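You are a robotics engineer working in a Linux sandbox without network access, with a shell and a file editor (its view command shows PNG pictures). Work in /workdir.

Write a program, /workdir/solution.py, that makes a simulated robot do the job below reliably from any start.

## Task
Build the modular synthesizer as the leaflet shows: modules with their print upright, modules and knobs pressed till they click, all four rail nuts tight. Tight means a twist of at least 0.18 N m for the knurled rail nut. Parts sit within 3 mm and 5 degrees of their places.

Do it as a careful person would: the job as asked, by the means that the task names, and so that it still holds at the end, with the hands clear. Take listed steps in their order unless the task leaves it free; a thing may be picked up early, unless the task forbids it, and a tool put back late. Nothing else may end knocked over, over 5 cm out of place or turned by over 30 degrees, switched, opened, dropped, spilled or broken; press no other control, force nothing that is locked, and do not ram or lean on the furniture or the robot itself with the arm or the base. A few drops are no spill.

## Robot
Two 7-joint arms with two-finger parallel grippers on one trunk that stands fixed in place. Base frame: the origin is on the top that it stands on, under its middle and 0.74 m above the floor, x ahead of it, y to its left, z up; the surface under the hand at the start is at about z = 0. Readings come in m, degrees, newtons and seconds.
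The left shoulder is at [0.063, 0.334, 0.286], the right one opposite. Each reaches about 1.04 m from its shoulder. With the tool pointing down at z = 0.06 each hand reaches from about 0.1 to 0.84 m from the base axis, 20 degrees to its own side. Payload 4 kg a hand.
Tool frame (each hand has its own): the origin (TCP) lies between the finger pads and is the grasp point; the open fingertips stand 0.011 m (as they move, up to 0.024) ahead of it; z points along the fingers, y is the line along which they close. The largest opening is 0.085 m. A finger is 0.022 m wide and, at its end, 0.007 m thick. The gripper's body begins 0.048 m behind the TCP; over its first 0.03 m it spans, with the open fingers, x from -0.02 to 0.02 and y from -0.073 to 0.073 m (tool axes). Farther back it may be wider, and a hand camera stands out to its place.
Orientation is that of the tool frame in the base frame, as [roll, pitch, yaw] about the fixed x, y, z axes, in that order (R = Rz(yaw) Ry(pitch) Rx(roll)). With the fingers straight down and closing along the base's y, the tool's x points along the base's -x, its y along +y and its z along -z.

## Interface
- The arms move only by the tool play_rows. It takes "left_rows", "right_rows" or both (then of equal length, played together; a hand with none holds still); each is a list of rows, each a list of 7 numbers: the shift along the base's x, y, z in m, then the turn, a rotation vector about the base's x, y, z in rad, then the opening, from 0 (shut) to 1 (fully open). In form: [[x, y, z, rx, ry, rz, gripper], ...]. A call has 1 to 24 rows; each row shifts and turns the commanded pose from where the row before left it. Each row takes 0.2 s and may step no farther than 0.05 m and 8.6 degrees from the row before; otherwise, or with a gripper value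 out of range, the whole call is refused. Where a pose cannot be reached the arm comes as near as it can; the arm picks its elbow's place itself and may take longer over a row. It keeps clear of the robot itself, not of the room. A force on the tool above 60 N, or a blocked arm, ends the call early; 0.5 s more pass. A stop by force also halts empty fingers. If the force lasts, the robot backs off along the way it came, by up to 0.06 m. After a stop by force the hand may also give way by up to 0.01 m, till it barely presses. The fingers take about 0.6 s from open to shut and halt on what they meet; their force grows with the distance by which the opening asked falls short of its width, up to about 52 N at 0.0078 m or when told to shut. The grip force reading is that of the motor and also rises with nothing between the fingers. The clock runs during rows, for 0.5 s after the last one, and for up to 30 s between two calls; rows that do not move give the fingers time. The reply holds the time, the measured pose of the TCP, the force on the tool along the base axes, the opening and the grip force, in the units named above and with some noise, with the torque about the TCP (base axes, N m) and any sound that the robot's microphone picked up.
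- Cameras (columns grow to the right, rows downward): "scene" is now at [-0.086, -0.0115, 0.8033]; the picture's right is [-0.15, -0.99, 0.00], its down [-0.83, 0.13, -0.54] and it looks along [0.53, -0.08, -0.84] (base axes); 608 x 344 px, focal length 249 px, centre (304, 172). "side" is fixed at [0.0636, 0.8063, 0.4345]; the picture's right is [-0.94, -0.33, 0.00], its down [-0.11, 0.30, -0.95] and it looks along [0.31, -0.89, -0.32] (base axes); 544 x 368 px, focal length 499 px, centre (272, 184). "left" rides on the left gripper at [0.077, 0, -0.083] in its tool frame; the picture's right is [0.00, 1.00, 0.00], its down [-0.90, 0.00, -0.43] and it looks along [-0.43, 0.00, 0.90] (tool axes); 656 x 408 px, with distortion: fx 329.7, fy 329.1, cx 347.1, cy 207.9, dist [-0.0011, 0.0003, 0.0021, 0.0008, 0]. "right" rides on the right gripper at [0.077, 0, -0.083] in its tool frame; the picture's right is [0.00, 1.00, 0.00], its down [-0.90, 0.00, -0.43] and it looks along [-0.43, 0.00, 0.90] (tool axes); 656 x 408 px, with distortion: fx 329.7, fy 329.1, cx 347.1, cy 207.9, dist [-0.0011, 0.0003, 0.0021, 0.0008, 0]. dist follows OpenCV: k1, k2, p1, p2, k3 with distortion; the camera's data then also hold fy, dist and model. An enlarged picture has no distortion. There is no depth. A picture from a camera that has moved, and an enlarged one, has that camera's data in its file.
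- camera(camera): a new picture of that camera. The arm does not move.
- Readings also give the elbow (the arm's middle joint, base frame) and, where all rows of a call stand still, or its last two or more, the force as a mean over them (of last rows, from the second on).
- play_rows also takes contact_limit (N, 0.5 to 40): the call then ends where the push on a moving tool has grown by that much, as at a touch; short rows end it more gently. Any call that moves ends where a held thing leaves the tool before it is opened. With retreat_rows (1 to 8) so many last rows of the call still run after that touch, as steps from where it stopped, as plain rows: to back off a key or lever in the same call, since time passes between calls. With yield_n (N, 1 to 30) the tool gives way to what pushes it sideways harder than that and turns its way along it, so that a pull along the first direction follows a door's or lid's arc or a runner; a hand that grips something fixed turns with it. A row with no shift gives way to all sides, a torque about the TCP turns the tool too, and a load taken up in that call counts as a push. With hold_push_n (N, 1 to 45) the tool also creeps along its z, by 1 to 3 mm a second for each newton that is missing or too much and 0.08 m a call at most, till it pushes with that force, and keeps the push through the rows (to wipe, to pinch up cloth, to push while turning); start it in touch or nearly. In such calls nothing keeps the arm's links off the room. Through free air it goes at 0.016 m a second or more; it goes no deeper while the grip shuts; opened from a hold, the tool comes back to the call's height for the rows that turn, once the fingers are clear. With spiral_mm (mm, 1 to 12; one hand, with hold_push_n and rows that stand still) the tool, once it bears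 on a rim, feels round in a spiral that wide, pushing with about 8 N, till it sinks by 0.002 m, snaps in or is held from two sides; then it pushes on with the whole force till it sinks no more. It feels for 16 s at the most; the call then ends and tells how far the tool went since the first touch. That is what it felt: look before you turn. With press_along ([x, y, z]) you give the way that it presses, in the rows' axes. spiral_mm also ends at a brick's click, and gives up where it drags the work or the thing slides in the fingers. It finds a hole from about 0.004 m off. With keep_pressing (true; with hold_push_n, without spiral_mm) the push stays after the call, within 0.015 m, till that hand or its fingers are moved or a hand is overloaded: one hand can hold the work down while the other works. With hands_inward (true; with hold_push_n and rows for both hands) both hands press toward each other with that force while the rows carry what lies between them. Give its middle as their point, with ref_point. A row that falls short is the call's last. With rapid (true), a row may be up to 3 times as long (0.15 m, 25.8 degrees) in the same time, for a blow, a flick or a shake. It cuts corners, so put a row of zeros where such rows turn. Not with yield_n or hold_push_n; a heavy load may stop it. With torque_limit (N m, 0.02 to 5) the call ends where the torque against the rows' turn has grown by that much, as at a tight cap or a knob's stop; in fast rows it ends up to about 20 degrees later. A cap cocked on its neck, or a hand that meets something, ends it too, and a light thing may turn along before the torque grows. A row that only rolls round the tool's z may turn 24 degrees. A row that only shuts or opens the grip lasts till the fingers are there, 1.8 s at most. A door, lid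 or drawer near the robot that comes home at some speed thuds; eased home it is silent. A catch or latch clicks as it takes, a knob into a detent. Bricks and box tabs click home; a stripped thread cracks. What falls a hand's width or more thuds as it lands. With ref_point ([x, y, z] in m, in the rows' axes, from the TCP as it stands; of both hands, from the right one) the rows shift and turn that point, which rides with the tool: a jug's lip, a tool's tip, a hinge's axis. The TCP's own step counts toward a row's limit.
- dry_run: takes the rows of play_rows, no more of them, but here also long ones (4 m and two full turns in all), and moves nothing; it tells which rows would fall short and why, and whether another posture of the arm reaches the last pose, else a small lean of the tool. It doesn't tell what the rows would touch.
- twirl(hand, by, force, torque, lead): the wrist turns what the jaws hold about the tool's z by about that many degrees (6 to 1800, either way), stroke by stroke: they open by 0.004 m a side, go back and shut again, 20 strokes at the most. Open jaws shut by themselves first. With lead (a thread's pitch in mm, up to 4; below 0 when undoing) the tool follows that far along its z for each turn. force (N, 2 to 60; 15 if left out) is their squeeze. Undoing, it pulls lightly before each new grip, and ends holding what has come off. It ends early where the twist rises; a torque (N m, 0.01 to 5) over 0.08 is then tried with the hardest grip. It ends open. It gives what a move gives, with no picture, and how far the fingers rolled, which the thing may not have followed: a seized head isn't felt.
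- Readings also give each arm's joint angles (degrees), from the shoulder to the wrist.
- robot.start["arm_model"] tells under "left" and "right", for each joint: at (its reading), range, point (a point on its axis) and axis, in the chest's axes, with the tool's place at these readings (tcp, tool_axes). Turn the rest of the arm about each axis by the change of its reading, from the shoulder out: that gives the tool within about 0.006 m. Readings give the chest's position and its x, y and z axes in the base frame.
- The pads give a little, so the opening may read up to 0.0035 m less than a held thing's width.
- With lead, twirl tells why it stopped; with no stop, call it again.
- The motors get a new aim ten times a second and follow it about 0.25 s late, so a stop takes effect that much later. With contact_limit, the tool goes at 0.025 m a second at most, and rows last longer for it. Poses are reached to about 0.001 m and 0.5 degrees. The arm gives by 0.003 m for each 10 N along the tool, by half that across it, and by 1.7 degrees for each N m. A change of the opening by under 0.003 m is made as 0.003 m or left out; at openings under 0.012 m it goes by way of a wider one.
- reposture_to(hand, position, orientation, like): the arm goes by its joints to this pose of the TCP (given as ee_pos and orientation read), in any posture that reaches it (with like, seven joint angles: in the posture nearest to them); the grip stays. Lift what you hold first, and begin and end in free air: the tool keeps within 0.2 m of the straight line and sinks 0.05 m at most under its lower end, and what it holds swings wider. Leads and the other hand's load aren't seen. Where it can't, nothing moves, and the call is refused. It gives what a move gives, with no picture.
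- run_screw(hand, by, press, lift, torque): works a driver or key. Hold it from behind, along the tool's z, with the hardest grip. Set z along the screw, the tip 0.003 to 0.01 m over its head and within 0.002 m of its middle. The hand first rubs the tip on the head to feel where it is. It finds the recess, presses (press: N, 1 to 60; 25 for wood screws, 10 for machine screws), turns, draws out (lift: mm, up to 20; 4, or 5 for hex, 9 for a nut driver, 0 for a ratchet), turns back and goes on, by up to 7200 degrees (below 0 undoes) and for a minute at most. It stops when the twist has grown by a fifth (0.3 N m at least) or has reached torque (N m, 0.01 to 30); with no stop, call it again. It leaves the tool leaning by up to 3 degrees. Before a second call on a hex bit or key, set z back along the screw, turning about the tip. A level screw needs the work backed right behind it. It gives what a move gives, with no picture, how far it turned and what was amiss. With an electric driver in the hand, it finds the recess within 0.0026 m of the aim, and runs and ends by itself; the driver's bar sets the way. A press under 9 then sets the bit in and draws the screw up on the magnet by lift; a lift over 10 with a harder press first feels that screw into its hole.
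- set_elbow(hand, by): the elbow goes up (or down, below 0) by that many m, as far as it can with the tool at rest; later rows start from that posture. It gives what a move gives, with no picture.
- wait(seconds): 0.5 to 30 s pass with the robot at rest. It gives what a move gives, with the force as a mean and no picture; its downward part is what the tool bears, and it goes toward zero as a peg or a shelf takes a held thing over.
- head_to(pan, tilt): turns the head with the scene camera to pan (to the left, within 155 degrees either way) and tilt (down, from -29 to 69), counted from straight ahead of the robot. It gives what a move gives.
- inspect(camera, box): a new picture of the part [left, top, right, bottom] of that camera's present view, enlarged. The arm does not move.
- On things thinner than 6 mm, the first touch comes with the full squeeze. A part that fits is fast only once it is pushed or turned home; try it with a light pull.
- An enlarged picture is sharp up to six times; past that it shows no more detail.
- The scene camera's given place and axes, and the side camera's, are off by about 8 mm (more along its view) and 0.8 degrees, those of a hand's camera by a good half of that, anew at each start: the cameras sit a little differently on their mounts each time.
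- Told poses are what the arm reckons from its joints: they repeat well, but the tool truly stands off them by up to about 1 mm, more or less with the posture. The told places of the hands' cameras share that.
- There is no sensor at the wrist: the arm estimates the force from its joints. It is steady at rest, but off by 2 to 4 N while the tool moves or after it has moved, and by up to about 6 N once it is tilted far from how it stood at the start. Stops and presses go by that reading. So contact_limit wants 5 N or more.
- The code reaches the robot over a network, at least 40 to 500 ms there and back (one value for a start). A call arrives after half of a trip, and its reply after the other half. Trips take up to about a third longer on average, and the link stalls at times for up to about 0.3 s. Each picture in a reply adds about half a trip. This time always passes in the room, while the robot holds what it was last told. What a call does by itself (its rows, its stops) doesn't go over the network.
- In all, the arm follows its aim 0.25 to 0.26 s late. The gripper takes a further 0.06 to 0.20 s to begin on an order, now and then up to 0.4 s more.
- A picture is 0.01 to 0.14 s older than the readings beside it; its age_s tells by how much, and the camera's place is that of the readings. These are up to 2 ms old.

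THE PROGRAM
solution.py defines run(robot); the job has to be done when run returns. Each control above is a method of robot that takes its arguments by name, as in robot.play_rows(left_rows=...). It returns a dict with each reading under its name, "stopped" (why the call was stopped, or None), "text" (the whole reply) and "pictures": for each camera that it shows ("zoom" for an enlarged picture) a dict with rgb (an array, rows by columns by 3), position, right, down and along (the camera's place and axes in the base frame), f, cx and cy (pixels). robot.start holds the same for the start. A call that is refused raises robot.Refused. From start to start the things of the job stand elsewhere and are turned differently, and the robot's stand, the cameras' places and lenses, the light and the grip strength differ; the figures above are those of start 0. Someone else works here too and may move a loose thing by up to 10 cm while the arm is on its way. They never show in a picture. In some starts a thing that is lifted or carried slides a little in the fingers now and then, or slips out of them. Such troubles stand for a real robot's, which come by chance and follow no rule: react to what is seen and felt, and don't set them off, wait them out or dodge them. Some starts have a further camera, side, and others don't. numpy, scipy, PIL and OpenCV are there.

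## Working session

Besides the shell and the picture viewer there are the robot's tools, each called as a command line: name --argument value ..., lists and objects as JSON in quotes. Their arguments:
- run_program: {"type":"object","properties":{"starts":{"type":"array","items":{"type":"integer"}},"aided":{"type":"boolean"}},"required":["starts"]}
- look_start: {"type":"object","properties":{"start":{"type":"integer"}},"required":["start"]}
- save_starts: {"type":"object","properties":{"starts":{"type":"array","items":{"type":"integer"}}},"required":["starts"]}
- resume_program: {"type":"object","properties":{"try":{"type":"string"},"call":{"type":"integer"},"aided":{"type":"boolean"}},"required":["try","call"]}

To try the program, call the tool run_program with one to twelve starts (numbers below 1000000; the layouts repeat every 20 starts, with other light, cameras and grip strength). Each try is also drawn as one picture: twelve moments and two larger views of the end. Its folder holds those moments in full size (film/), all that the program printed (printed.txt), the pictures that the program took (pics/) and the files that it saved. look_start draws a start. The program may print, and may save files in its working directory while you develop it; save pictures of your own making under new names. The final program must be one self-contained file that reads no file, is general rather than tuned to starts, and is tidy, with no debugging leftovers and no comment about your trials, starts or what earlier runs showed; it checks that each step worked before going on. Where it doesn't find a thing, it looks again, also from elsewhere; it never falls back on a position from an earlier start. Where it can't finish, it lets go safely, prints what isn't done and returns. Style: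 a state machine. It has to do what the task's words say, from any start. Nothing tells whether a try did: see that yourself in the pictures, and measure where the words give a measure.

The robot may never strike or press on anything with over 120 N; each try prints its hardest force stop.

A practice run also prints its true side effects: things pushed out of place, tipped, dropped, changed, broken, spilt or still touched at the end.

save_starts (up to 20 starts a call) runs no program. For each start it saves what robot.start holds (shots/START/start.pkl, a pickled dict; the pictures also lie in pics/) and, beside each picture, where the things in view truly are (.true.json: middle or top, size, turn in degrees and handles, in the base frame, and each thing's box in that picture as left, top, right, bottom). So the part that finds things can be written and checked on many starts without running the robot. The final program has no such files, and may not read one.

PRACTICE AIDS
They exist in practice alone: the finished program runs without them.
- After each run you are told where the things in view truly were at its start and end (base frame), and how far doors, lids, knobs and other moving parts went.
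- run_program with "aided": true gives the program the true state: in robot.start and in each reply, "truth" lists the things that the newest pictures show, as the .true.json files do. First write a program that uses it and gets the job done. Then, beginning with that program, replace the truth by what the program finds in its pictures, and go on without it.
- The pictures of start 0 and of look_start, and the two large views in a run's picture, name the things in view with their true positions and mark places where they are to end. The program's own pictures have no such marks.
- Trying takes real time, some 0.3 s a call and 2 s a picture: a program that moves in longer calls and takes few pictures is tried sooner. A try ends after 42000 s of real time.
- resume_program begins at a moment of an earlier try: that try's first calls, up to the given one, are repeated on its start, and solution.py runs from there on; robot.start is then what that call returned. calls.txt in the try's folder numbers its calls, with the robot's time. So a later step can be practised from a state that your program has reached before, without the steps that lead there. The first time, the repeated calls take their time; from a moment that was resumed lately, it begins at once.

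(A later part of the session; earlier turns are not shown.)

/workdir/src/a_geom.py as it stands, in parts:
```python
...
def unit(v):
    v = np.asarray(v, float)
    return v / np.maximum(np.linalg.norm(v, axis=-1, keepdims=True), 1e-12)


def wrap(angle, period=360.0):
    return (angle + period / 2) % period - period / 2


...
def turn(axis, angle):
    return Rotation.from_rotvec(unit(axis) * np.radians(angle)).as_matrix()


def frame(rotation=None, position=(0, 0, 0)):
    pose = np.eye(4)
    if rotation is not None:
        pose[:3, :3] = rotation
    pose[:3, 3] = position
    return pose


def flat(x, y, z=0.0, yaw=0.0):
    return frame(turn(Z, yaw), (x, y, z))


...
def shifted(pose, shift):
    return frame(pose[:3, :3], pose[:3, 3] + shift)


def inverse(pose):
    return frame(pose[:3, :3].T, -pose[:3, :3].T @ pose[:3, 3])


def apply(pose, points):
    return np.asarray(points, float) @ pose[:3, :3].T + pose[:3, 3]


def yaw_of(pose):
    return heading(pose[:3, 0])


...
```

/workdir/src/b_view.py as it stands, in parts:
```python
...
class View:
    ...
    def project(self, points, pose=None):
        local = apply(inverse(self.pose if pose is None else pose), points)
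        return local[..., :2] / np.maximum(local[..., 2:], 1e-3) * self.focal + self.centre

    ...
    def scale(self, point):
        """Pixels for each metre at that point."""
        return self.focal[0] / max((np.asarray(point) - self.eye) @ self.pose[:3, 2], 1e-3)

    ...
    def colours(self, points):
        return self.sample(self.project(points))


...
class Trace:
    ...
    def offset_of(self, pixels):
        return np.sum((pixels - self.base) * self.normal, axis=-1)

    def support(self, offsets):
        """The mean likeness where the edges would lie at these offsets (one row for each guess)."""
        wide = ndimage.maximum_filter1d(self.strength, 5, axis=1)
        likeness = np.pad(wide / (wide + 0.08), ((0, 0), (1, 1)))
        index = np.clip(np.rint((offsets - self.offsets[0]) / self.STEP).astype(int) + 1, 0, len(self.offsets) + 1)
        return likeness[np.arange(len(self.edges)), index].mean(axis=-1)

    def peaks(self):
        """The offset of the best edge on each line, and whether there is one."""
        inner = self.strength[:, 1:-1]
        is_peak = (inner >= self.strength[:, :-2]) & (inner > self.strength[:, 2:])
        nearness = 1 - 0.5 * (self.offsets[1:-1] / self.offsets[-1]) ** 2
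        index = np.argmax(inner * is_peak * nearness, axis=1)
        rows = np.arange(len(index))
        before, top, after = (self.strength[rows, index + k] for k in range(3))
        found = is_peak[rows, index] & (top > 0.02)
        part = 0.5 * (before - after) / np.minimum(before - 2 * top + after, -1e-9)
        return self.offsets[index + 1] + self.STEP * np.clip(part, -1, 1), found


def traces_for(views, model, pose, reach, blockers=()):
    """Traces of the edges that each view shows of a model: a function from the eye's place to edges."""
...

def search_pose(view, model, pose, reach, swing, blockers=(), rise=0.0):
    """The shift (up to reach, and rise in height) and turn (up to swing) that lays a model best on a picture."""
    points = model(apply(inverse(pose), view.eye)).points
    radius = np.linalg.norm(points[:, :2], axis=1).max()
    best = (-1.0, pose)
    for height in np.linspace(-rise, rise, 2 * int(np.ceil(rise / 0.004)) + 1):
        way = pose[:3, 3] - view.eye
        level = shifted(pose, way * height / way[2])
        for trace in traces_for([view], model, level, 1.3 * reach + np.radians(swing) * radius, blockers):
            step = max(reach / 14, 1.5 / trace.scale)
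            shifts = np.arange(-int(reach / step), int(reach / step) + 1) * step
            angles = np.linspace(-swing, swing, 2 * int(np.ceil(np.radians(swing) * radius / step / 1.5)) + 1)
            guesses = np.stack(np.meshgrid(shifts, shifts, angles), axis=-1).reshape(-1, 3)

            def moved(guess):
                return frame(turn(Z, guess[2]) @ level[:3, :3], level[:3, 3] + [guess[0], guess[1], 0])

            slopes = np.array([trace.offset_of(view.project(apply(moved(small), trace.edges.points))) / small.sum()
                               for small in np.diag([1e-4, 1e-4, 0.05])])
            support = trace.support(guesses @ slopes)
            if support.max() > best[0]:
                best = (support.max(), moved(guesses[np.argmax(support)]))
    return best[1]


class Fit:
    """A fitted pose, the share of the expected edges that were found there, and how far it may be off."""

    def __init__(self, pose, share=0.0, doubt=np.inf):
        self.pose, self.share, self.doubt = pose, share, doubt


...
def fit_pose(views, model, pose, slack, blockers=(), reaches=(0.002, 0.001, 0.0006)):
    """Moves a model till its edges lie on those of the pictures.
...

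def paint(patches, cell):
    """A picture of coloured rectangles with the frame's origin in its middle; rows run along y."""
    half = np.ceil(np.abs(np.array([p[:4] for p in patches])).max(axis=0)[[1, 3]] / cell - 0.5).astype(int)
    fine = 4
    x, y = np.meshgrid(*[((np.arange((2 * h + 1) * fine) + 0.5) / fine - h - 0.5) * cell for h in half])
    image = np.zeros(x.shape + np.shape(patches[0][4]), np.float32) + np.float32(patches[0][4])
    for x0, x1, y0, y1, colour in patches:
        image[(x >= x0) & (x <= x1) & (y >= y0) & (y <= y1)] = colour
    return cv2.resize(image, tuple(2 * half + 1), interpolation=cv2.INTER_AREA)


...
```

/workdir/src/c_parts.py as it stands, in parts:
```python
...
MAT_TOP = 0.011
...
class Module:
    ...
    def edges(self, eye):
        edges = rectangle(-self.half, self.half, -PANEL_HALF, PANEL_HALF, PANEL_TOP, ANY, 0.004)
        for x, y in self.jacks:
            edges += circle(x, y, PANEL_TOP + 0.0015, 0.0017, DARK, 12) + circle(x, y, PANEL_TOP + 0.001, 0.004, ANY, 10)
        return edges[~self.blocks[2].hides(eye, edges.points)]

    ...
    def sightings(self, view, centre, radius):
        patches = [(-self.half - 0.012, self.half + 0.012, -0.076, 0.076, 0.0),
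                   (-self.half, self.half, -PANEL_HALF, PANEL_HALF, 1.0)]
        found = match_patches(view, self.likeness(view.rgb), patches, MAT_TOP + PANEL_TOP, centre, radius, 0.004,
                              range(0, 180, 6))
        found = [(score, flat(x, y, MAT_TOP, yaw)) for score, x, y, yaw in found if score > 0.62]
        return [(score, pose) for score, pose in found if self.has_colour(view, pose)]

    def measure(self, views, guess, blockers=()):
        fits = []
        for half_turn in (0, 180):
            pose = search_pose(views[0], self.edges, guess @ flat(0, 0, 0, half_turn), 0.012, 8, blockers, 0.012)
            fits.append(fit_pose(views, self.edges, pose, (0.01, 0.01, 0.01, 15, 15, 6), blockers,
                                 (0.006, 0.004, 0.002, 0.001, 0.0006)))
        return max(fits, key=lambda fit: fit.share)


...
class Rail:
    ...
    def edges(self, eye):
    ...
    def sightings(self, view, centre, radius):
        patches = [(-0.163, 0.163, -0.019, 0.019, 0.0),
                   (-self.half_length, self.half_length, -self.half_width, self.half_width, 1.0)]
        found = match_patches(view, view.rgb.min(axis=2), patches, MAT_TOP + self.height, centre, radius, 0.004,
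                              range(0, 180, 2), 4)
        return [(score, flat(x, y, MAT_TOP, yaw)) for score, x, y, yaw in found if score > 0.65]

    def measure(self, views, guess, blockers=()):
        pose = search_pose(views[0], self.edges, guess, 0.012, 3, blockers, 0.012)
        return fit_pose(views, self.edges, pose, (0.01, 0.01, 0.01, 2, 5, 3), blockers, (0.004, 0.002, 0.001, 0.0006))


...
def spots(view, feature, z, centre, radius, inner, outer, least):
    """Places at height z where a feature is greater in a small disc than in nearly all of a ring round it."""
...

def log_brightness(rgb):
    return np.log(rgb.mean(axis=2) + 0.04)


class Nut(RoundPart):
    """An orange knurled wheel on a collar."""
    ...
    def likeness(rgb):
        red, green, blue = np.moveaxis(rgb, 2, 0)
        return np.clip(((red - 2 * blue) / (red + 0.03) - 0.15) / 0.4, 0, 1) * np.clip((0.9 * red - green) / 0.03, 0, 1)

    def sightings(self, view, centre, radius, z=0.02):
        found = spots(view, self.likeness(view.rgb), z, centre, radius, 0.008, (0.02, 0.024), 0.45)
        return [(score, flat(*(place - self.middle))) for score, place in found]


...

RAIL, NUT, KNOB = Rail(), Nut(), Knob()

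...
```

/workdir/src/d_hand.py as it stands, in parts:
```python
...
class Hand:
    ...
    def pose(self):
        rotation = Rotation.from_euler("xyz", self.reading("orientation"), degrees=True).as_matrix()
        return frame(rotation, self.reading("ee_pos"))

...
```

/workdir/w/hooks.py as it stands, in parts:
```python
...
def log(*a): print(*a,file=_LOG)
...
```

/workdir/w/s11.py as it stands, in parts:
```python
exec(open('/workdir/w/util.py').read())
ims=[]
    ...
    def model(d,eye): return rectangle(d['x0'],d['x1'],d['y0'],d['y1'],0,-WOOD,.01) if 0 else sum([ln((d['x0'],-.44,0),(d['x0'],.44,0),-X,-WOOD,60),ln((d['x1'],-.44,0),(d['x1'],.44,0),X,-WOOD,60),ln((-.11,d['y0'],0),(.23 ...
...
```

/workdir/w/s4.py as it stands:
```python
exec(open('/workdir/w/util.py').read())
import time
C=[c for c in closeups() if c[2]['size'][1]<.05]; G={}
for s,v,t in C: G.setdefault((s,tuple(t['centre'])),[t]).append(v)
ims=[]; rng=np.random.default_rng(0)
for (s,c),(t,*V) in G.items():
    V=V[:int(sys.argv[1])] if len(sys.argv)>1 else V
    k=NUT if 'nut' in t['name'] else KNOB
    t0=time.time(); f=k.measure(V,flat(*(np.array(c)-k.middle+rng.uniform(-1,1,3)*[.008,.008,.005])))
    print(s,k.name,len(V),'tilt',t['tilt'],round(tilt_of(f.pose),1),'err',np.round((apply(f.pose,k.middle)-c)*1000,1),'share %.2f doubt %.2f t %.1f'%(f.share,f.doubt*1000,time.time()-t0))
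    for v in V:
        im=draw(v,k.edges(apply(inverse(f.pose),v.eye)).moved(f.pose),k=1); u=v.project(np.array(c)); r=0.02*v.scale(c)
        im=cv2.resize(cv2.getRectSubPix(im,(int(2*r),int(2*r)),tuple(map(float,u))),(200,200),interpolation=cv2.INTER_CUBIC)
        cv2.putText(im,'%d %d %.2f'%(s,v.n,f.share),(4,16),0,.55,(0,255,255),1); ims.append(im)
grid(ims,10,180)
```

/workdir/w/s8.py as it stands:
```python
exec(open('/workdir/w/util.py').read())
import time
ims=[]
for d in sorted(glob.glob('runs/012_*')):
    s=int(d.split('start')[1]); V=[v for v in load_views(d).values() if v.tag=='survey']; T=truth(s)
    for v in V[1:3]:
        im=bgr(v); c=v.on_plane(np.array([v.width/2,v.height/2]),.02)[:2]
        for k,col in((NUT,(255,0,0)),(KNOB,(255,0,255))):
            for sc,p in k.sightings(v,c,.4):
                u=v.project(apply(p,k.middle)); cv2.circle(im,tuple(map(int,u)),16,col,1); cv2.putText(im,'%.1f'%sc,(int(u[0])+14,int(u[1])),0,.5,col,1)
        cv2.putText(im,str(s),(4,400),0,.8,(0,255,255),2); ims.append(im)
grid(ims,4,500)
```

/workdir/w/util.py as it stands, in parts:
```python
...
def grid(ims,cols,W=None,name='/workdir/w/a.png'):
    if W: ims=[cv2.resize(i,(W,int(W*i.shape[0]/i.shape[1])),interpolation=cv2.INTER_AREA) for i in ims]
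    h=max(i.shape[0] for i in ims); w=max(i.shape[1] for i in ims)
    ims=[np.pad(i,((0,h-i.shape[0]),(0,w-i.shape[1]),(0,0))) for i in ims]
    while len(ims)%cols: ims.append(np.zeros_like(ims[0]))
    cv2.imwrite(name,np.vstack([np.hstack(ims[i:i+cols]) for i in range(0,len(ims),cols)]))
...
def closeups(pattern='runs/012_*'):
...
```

View /workdir/w/a.png

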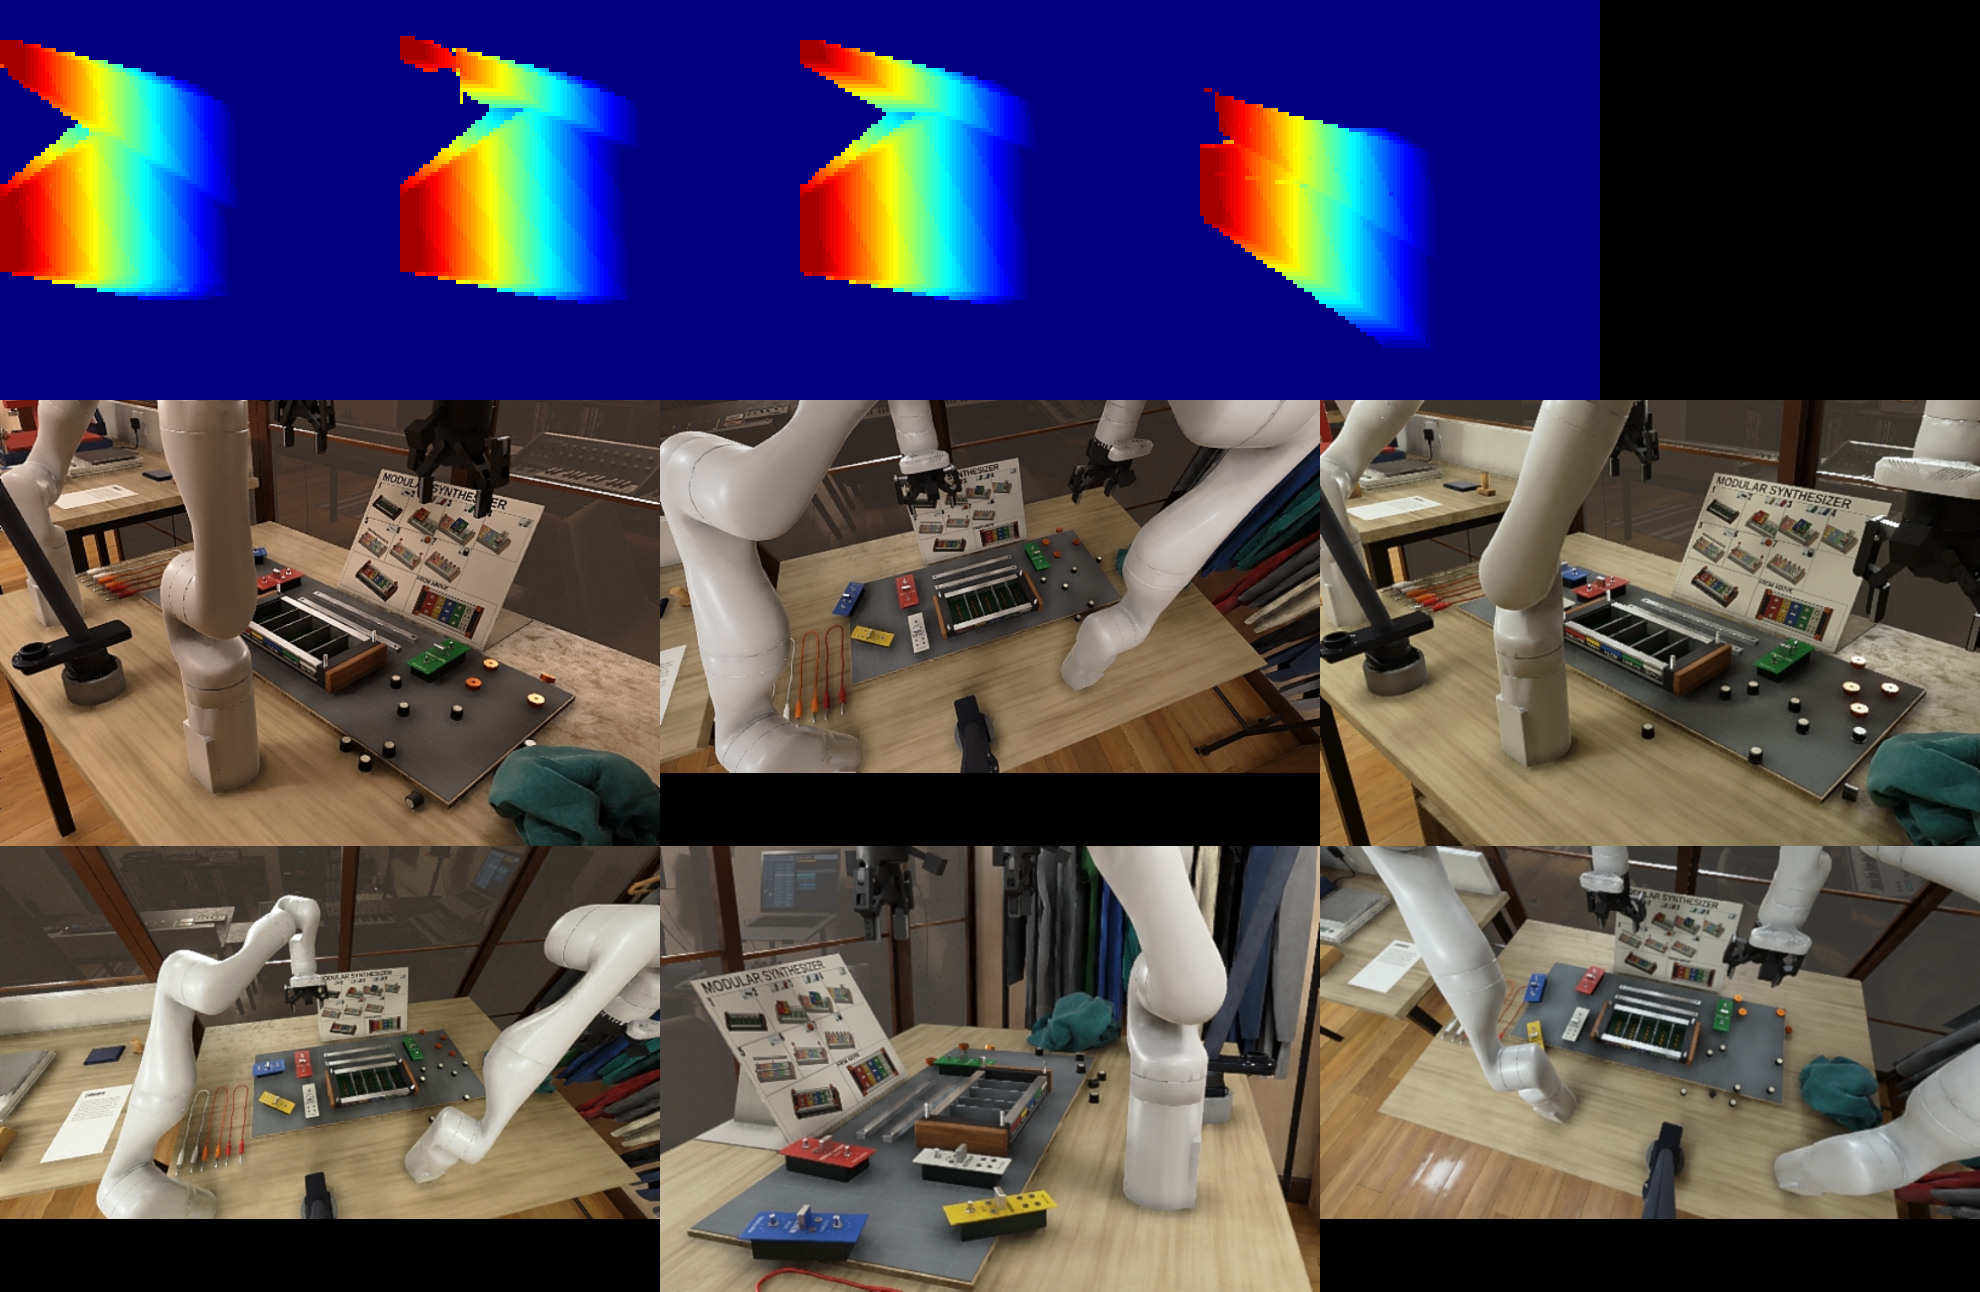

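```bash
cd /workdir
cat w/p3.py w/p6.py; grep -h "twirl\|spiral" runs/011_start0/log.txt runs/010_start0/log.txt | cut -c1-520 | head -14
```

```text
VERBOSE=True
def run(robot):
    rig=Rig(robot); T=shot_truth(0)
    get=lambda n:[t for t in T if n in t['name']]
    case=tp(get('case')[0])
    def grasp(m,flip): return m@frame(pointing(180*flip),(0,0,PANEL_TOP+0.005+0.0244))
    errs=[(0,0),(0.001,0),(0,0.0015),(-0.0015,0),(0,0)]
    for i,n in enumerate(('oscil','wobb','filter','envel','output')):
        m=tp(get(n)[0]); h=rig.left if m[1,3]>-0.1 else rig.right
        o=rig.other(h); pk=frame(pointing(180+40*o.side),(0.30,0.52*o.side,0.28))
        if np.linalg.norm(o.pose[:3,3]-pk[:3,3])>.05: o.move(o.route(pk))
        goal=case@flat(SLOTS[i]+errs[i][0],errs[i][1],CASE_RAIL_TOP+0.002-PANEL_TOP)
        flip=max((0,1),key=lambda f:min(h.ease(grasp(m,f)),h.ease(grasp(goal,f))))
        g=grasp(m,flip); p=grasp(goal,flip); log(n,'flip',flip,h.ease(g),h.ease(p))
        h.opening=0.025
        h.move(h.route(shifted(g,Z*0.03))); exact(h,g,0.0005,0.01)
        h.set_opening(0)
        h.move(h.route(shifted(p,Z*0.035))); exact(h,shifted(p,Z*0.03))
        h.follow([shifted(p,Z*0.002)],step=0.005,contact_limit=8)
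        for f in (15,25,40):
            r=h.play(h.still(5),hold_push_n=f)
            if 'snap' in r['text']: break
        h.play(h.still(4),hold_push_n=3)
        h.set_opening(0.025); h.follow([shifted(p,Z*0.06)],step=0.03); h.look(goal[:3,3]+Z*.03,0.08)
    h=rig.left
    rails=sorted([tp(t) for t in get('clamp')],key=lambda p:p[0,3])
    for r,sy,off in zip(rails,(-1,1),(0.0,0.065)):
        goal=case@flat(0,sy*STUD_Y,DECK)
        def grasp(m): return m@frame(pointing(180),(off,0,0.0015+0.0244))
        g=grasp(r); p=grasp(goal); log('rail',h.ease(g),h.ease(p))
        h.opening=0.035
        h.move(h.route(shifted(g,Z*0.03))); exact(h,g,0.0005,0.01); h.look()
        h.set_opening(0); h.look()
        h.move(h.route(shifted(p,Z*0.035))); exact(h,shifted(p,Z*0.028)); h.look(); snap_at(rig,'side',apply(goal,(-.141,0,.02)),0.08)
        h.follow([shifted(p,Z*0.0)],step=0.005,contact_limit=6); h.look(); snap_at(rig,'side',apply(goal,(-.141,0,.02)),0.08)
        h.play(h.still(5),hold_push_n=8)
        h.play(h.still(4),hold_push_n=3)
        h.set_opening(0.022); h.follow([shifted(p,Z*0.08)],step=0.03); h.look()
    h.move(h.route(frame(pointing(180+40*h.side),(0.30,0.52*h.side,0.28))))
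VERBOSE=True
def run(robot):
    rig=resume_rig(robot,0,175); T=shot_truth(0)
    get=lambda n:[t for t in T if n in t['name']]
    case=tp(get('case')[0]); h=rig.right; goal=case@flat(STUD_X,-STUD_Y,STUD_TOP)
    h.set_opening(0)
    for k in range(10):
        h.play([[0,0,0,0,0,-np.radians(2),0]]+h.still(2))
    h.play([[0,0,0,0,0,np.radians(1),0]]+h.still(2))
    h.set_opening(0.038)
    for t in (.25,.4,.6,.8,1.1):
        r=rig.call('twirl',hand='right',by=60,lead=1.0,torque=t); h.look(goal[:3,3],.03)
    h.follow([shifted(h.pose,Z*0.05)])
    for i,(kn,err) in enumerate(zip(get('knob')[1:4],((0,0.002),(.003,0),(-.001,-.001)))):
        n=tp(kn); goal=case@flat(SLOTS[4-i]+err[0],0.036+err[1],DECK)
        def grasp(m): return frame(pointing(180),m[:3,3]+Z*(0.004+fingertip(.02)))
        if i==2: n=flat(.336,-.352,.011)
        g=grasp(n); p=grasp(goal); h.opening=0.03
        if i==0: g=frame(pointing(90),g[:3,3])
        h.move(h.route(shifted(g,Z*0.03))); h.move([g],.01,3)
        h.set_opening(0); h.look(n[:3,3],.03)
        h.move(h.route(shifted(p,Z*0.03))); h.move([shifted(p,Z*0.018)],.01,3); h.look(goal[:3,3]+Z*.015,.035)
        h.follow([shifted(p,-Z*0.002)],step=0.003,contact_limit=5)
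        r=h.play(h.still(5),hold_push_n=9,spiral_mm=4); h.look(goal[:3,3],.035)
        for f in (25,35,45):
            r=h.play(h.still(5),hold_push_n=f)
            if 'heard' in r['text']: break
        h.play(h.still(4),hold_push_n=3); h.look(goal[:3,3],.035)
        h.set_opening(0.026); h.follow([shifted(p,Z*0.06)],step=0.03)
    n=tp(get('nut')[1]); goal=case@flat(STUD_X+.002,STUD_Y+.001,STUD_TOP)
    def grasp(m): return frame(pointing(180),m[:3,3]+Z*(0.003+fingertip(.026)))
    g=grasp(n); p=grasp(goal); h.opening=0.042
    h.move(h.route(shifted(g,Z*0.03))); h.move([g],.01,3)
    h.set_opening(0); h.look(n[:3,3],.04)
    h.move(h.route(shifted(p,Z*0.012))); h.move([shifted(p,Z*0.005)],.01,3); h.look(goal[:3,3],.04)
    h.follow([shifted(p,-Z*0.012)],step=0.003,contact_limit=5); h.look(goal[:3,3],.04)
    r=h.play(h.still(5),hold_push_n=6,spiral_mm=4); h.look(goal[:3,3],.04)
    for k in range(3):
        r=rig.call('twirl',hand='right',by=1800,lead=1.0,torque=0.4); h.look(goal[:3,3],.04)
        if r['stopped']: break
   [189 t509.2] r twirl0 {'by': 60, 'lead': 1.0, 'torque': 0.25} p[289.5 -292.5 97.7] o[-179.8, 1.0, 138.3] F[-1.9, -0.4, 0.5] T[0.2, -0.2, -0.02] w0.0381 g0.0 the twist at the wrist rose to the torque asked for ['fingers rolled: 0.0', 'strokes: 2', 'stopped: the twist at the wrist rose to the torque asked for']
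   [191 t521.3] r twirl0 {'by': 60, 'lead': 1.0, 'torque': 0.4} p[289.4 -292.8 97.7] o[-179.8, 1.0, 137.4] F[-0.1, -1.5, 0.1] T[0.18, 0.09, -0.05] w0.0381 g0.0 the twist at the wrist rose to the torque asked for ['fingers rolled: 1.0', 'strokes: 2', 'stopped: the twist at the wrist rose to the torque asked for']
   [193 t543.6] r twirl0 {'by': 60, 'lead': 1.0, 'torque': 0.6} p[289.1 -293.4 97.8] o[-179.6, 1.1, 135.9] F[-0.4, -1.1, 0.1] T[0.16, -0.09, 0.09] w0.0381 g0.0  ['fingers rolled: 60.0', 'strokes: 3']
   [195 t558.8] r twirl0 {'by': 60, 'lead': 1.0, 'torque': 0.8} p[289.2 -293.6 97.8] o[-179.6, 1.2, 137.3] F[-0.2, -1.2, -0.1] T[0.2, -0.04, 0.07] w0.0381 g0.0  ['fingers rolled: 60.0', 'strokes: 2']
   [197 t573.1] r twirl0 {'by': 60, 'lead': 1.0, 'torque': 1.1} p[289.6 -292.0 97.9] o[179.8, 1.2, 138.5] F[0.5, -0.8, -0.7] T[0.19, 0.2, -0.09] w0.0381 g0.1  ['fingers rolled: 60.0', 'strokes: 2']
   [208 t600.4] r play_5 {'hold_push_n': 9, 'spiral_mm': 4} p[383.4 -255.0 88.9] o[179.6, 0.2, -0.1] F[-0.1, -1.3, 2.4] T[0.21, -0.02, 0.03] w0.0195 g52.0 stopped in row 5 (right hand): it sank and bears again, or is held from two sides; the commanded pose is now the measured one ['the right tool went since the first touch: [-0.005, -0.0014, -0.0097]', 'stopped in row 5 (right hand): it sank and bears again, or is held from two sides; the commanded pose is now the measured one']
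   [223 t628.3] r play_5 {'hold_push_n': 9, 'spiral_mm': 4} p[384.3 -206.7 89.3] o[179.3, -0.3, 0.1] F[0.6, -1.8, 1.3] T[0.2, 0.08, 0.15] w0.0189 g51.9 stopped in row 5 (right hand): it sank and bears again, or is held from two sides; the commanded pose is now the measured one ['the right tool went since the first touch: [-0.0021, 0.0017, -0.0097]', 'stopped in row 5 (right hand): it sank and bears again, or is held from two sides; the commanded pose is now the measured one']
   [238 t653.8] r play_5 {'hold_push_n': 9, 'spiral_mm': 4} p[384.5 -153.7 88.6] o[179.8, -0.1, 0.1] F[0.2, -1.7, 1.1] T[0.11, -0.06, 0.05] w0.0195 g51.6 stopped in row 5 (right hand): it sank and bears again, or is held from two sides; the commanded pose is now the measured one ['the right tool went since the first touch: [-0.0003, -0.0023, -0.0096]', 'stopped in row 5 (right hand): it sank and bears again, or is held from two sides; the commanded pose is now the measured one']
   [254 t681.7] r play_5 {'hold_push_n': 6, 'spiral_mm': 4} p[408.3 -292.2 101.3] o[179.8, -0.1, 0.2] F[-1.5, -0.4, 0.7] T[0.13, -0.31, 0.0] w0.0256 g51.6 stopped in row 5 (right hand): it sank and bears again, or is held from two sides; the commanded pose is now the measured one ['the right tool went since the first touch: [-0.004, 0.0007, -0.006]', 'stopped in row 5 (right hand): it sank and bears again, or is held from two sides; the commanded pose is now the measured one']
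   [256 t744.9] r twirl0 {'by': 1800, 'lead': 1.0, 'torque': 0.4} p[409.0 -292.7 98.2] o[179.9, -0.4, 140.1] F[-1.3, -1.4, -0.6] T[0.24, -0.22, -0.02] w0.0381 g0.0  ['fingers rolled: 940.0', 'strokes: 6']
   [258 t816.9] r twirl0 {'by': 1800, 'lead': 1.0, 'torque': 0.4} p[408.3 -292.4 94.9] o[179.3, -0.3, 139.7] F[-1.3, -1.1, -0.1] T[0.34, -0.27, -0.06] w0.0381 g0.0  ['fingers rolled: 900.0', 'strokes: 6']
   [260 t856.2] r twirl0 {'by': 1800, 'lead': 1.0, 'torque': 0.4} p[408.5 -292.7 93.5] o[-180.0, 0.7, -134.6] F[-0.9, -0.8, 0.7] T[0.19, -0.15, -0.05] w0.0376 g0.1 the twist at the wrist rose to the torque asked for ['fingers rolled: 321.0', 'strokes: 4', 'stopped: the twist at the wrist rose to the torque asked for']
   [174 t479.9] r twirl0 {'by': 540, 'lead': 1.0, 'torque': 0.25} p[289.6 -291.4 97.4] o[-179.6, 1.0, 159.2] F[0.2, -0.7, -1.2] T[0.08, 0.0, 0.07] w0.0381 g0.0 the twist at the wrist rose to the torque asked for ['fingers rolled: 11.0', 'strokes: 2', 'stopped: the twist at the wrist rose to the torque asked for']
```

```bash
cd /workdir && ls runs/008_start0/v*.png runs/009_start0/v*.png runs/010_start0/v*.png runs/011_start0/v*.png | tr '\n' ' '; python - <<'E'
import cv2,glob,numpy as np
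exec(open('/workdir/w/util.py').read())
fs=sum([sorted(glob.glob('runs/%s_start0/v*.png'%r))[::k] for r,k in(('008',3),('009',2),('011',3))],[])[:12]
grid([cv2.putText(cv2.resize(cv2.imread(f),(492,306)),f[5:8]+f[-9:-4],(4,16),0,.6,(0,255,255),1) for f in fs],4)
E
```

```text
runs/008_start0/v0020.png runs/008_start0/v0040.png runs/008_start0/v0060.png runs/008_start0/v0080.png runs/008_start0/v0100.png runs/008_start0/v0106.png runs/008_start0/v0108.png runs/008_start0/v0114.png runs/008_start0/v0115.png runs/008_start0/v0117.png runs/008_start0/v0118.png runs/008_start0/v0123.png runs/009_start0/v0130.png runs/009_start0/v0132.png runs/009_start0/v0134.png runs/009_start0/v0140.png runs/009_start0/v0141.png runs/009_start0/v0143.png runs/009_start0/v0144.png runs/009_start0/v0149.png runs/009_start0/v0155.png runs/009_start0/v0157.png runs/009_start0/v0163.png runs/009_start0/v0165.png runs/009_start0/v0167.png runs/009_start0/v0169.png runs/009_start0/v0171.png runs/009_start0/v0173.png runs/010_start0/v0175.png runs/010_start0/v0179.png runs/010_start0/v0181.png runs/010_start0/v0184.png runs/010_start0/v0186.png runs/010_start0/v0193.png runs/010_start0/v0196.png runs/010_start0/v0197.png runs/010_start0/v0200.png runs/010_start0/v0202.png runs/010_start0/v0205.png runs/010_start0/v0207.png runs/010_start0/v0215.png runs/010_start0/v0218.png runs/010_start0/v0219.png runs/011_start0/v0190.png runs/011_start0/v0192.png runs/011_start0/v0194.png runs/011_start0/v0196.png runs/011_start0/v0198.png runs/011_start0/v0203.png runs/011_start0/v0206.png runs/011_start0/v0209.png runs/011_start0/v0212.png runs/011_start0/v0218.png runs/011_start0/v0221.png runs/011_start0/v0224.png runs/011_start0/v0227.png runs/011_start0/v0233.png runs/011_start0/v0236.png runs/011_start0/v0239.png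 runs/011_start0/v0242.png runs/011_start0/v0248.png runs/011_start0/v0251.png runs/011_start0/v0253.png runs/011_start0/v0255.png runs/011_start0/v0257.png runs/011_start0/v0259.png runs/011_start0/v0261.png 
```

View /workdir/w/a.png

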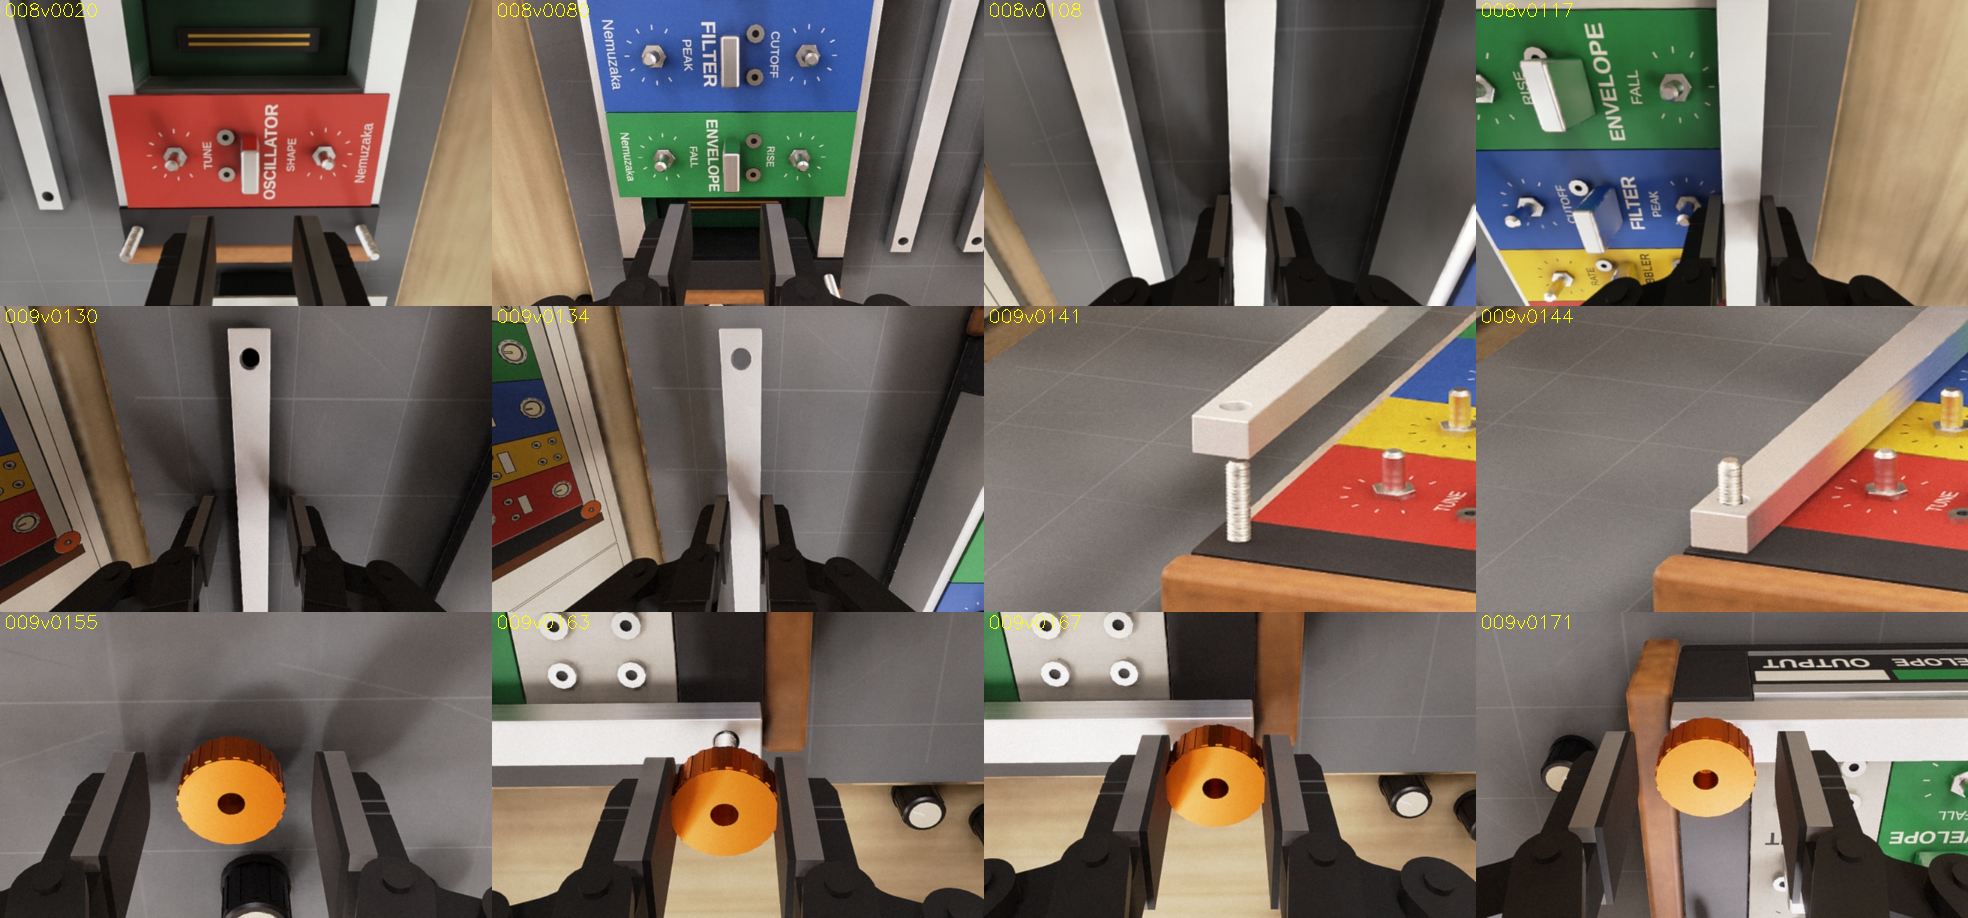

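```bash
cd /workdir && python - <<'E'
s=open('src/b_view.py').read()
a=s.index("    def support(self, offsets):"); b=s.index("    def peaks(self):")
s=s[:a]+'''    def support(self, offsets, step):
        """The summed likeness where the edges would lie at these offsets (one row for each guess)."""
        wide = ndimage.maximum_filter1d(self.strength, max(5, int(step * self.scale / self.STEP) | 1), axis=1)
        likeness = np.pad(wide / (wide + 0.08), ((0, 0), (1, 1)))
        index = np.clip(np.rint((offsets - self.offsets[0]) / self.STEP).astype(int) + 1, 0, len(self.offsets) + 1)
        return likeness[np.arange(len(self.edges)), index].sum(axis=-1)

'''+s[b:]
a=s.index("def search_pose("); b=s.index("class Fit:")
s=s[:a]+'''def search_pose(views, model, pose, reach, swing, blockers=(), rise=0.0):
    """The shift (up to reach, and rise in height) and turn (up to swing) that lays a model best on the pictures."""
    sight = pose[:3, 3] - views[0].eye
    radius = np.linalg.norm(model(apply(inverse(pose), views[0].eye)).points[:, :2], axis=1).max()
    step = max(reach / 14, 1.5 / views[0].scale(pose[:3, 3]))
    shifts = np.arange(-int(reach / step), int(reach / step) + 1) * step
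    angles = np.linspace(-swing, swing, 2 * int(np.ceil(np.radians(swing) * radius / step / 1.5)) + 1)
    guesses = np.stack(np.meshgrid(shifts, shifts, angles), axis=-1).reshape(-1, 3)

    def moved(start, guess):
        return frame(turn(Z, guess[2]) @ start[:3, :3], start[:3, 3] + [guess[0], guess[1], 0])

    best = (-1.0, pose)
    for height in np.linspace(-rise, rise, 2 * int(np.ceil(rise / 0.004)) + 1):
        start = shifted(pose, sight * height / sight[2])
        support, count = np.zeros(len(guesses)), 0
        for trace in traces_for(views, model, start, 1.3 * reach + np.radians(swing) * radius, blockers):
            slopes = [trace.offset_of(trace.view.project(apply(moved(start, small), trace.edges.points))) / small.sum()
                      for small in np.diag([1e-4, 1e-4, 0.05])]
            support += trace.support(guesses @ np.array(slopes), step)
            count += len(trace.edges)
        support = support / max(count, 1) - 0.02 * np.hypot(*guesses.T[:2]) / reach - 0.01 * np.abs(guesses[:, 2]) / (swing + 1e-6)
        if count and support.max() > best[0]:
            best = (support.max(), moved(start, guesses[np.argmax(support)]))
    return best[1]


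'''+s[b:]
s=s.replace('''def paint(patches, cell):''','''def fit_about(views, model, pose, pivot, slack, blockers=(), reaches=(0.003, 0.002, 0.001, 0.0006)):
    """As fit_pose, with the slack along and about the axes of another frame."""
    local = inverse(pivot) @ pose
    fit = fit_pose(views, lambda eye: model(apply(inverse(local), eye)).moved(local), pivot, slack, blockers, reaches)
    return Fit(fit.pose @ local, fit.share, fit.doubt)


def paint(patches, cell):''')
open('src/b_view.py','w').write(s)
s=open('src/e_calib.py').read()
s=s.replace("search_pose(view, ","search_pose([view], ")
open('src/e_calib.py','w').write(s)
s=open('src/c_parts.py').read()
s=s.replace("search_pose(views[0], ","search_pose(views[:1], ")
s=s.replace('''        return np.clip(((red - 2 * blue) / (red + 0.03) - 0.15) / 0.4, 0, 1) * np.clip((0.9 * red - green) / 0.03, 0, 1)
''','''        measures = ((red - 2 * blue) / (red + 0.03) - 0.15) / 0.4, (0.8 - green / (red + 0.01)) / 0.1, \\
            ((green - blue) / (red + 0.03) - 0.08) / 0.1
        return np.prod(np.clip(measures, 0, 1), axis=0)
''')
a=s.index("    def sightings(self, view, centre, radius, z=0.02):\n        light"); b=s.index("RAIL, NUT, KNOB =")
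s=s[:a]+'''    def sightings(self, view, centre, radius, floor=MAT_TOP):
        light = np.log(view.rgb.max(axis=2) + 0.04)
        size = int(0.05 * view.scale((*centre, floor))) | 1
        around = cv2.medianBlur(np.uint8(view.rgb.max(axis=2) * 255), min(size, 151)).astype(np.float32) / 255
        dark = np.clip((np.log(around + 0.04) - light - 0.3) / 0.5, 0, 1)
        caps = spots(view, light, floor + 0.014, centre, radius, 0.0045, (0.0076, 0.0096), 0.5)
        found = []
        for score, place in spots(view, dark, floor + 0.006, centre, radius, 0.011, (0.017, 0.021), 0.2):
            cap = [p for _, p in caps if np.hypot(*(p - place)[:2]) < 0.014]
            found.append((score + 0.5, flat(*(cap[0] - self.height * Z))) if cap else (score, flat(*(place - self.middle))))
        return found

    def turned_to_pointer(self, view, pose):
        """The pose with y along the pointer, or None where the picture does not show it."""
        angles = np.radians(np.arange(0, 360, 2))
        ring = np.stack([-np.sin(angles), np.cos(angles), 0 * angles], axis=1)
        points = apply(pose, np.linspace(0.0025, 0.0058, 10)[:, None, None] * ring + self.height * Z)
        if unit(view.eye - pose[:3, 3]) @ pose[:3, 2] < 0.5:
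            return None
        blue = view.colours(points)[..., 2]
        blue = ndimage.gaussian_filter1d(blue - ndimage.median_filter(blue, (1, 35), mode="wrap"), 2.5, axis=1, mode="wrap")
        profile = np.percentile(blue, 35, axis=0)
        best = int(np.argmax(profile))
        rest = np.roll(profile, -best)[15:-15]
        if profile[best] < max(0.006, 2.5 * rest.max()):
            return None
        near = np.arange(-6, 7)
        weights = np.maximum(profile[(best + near) % len(profile)] - profile[best] / 3, 0)
        return pose @ flat(0, 0, 0, 2 * (best + near @ weights / weights.sum()))


'''+s[b:]
s=s.replace('''    def sightings(self, view, centre, radius, z=0.02):
        found = spots(view, self.likeness(view.rgb), z, centre''','''    def sightings(self, view, centre, radius, floor=MAT_TOP):
        found = spots(view, self.likeness(view.rgb), floor + 0.009, centre''')
s=s.replace('''def log_brightness(rgb):
    return np.log(rgb.mean(axis=2) + 0.04)


''','')
open('src/c_parts.py','w').write(s)
E
cat > w/s12.py <<'E'
exec(open('/workdir/w/util.py').read())
for s,v,t in closeups():
    if 'knob' in t['name'] and t['tilt']==0:
        f=KNOB.measure([v],flat(*t['centre'][:2],t['foot_top_z'][0])); p=KNOB.turned_to_pointer(v,f.pose)
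        print(s,None if p is None else round(wrap(yaw_of(p)-t['yaw']),1),end='; ')
E
python w/s12.py; python w/s8.py;  cp w/a.png w/b.png; python w/s4.py | awk '{print $1,$3,$(NF-4), $0}' | grep -c . ; python w/s4.py | grep nut | cut -c1-80
```

```text
21 -0.3; 22 1.0; 23 0.5; 24 6.5; 25 -1.2; 26 2.2; 28 1.0; 29 0.9; 30 0.1; 32 -1.5; 33
21 rail nut 1 tilt 0 0.4 err [-0.3  0.1 -0.2] share 0.89 doubt 0.20 t 1.2
21 rail nut 2 tilt 90 90.2 err [ 0.1  0.2 -0.6] share 0.78 doubt 0.07 t 2.1
22 rail nut 2 tilt 25 25.1 err [-0.3  0.8  0.2] share 0.73 doubt 0.14 t 2.0
22 rail nut 1 tilt 0 1.0 err [-0.6  0.  -0.1] share 0.84 doubt 0.19 t 1.2
23 rail nut 2 tilt 26 26.1 err [ 0.2  0.5 -0.4] share 0.80 doubt 0.13 t 2.0
23 rail nut 1 tilt 0 0.6 err [0.4 0.3 0.1] share 0.83 doubt 0.18 t 1.2
24 rail nut 1 tilt 0 0.7 err [-1.  -0.5  0. ] share 0.89 doubt 0.17 t 1.2
25 rail nut 1 tilt 0 0.9 err [ 0.6 -0.6 -0. ] share 0.81 doubt 0.19 t 1.3
25 rail nut 2 tilt 52 51.7 err [ 1.  -0.  -0.2] share 0.77 doubt 0.10 t 1.9
26 rail nut 1 tilt 0 0.9 err [-0.2 -1.1  0.2] share 0.89 doubt 0.21 t 1.3
28 rail nut 1 tilt 0 0.6 err [-0.2 -0.5  0.3] share 0.84 doubt 0.17 t 1.2
29 rail nut 2 tilt 90 89.0 err [-0.7  1.1 -2. ] share 0.77 doubt 0.11 t 1.9
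29 rail nut 1 tilt 0 0.6 err [-1.6  0.1  0. ] share 0.88 doubt 0.21 t 1.2
29 rail nut 2 tilt 90 91.3 err [-0.9  0.8 -3.2] share 0.68 doubt 0.11 t 2.1
30 rail nut 1 tilt 0 0.8 err [-0.8 -1.2  0.6] share 0.88 doubt 0.18 t 1.3
30 rail nut 2 tilt 90 90.8 err [-0.7 -0.8  1.9] share 0.70 doubt 0.11 t 1.9
32 rail nut 1 tilt 0 0.9 err [-0.  -0.7 -0.2] share 0.91 doubt 0.19 t 1.3
32 rail nut 2 tilt 90 91.4 err [-0.3 -0.1 -1.7] share 0.67 doubt 0.12 t 2.0
```

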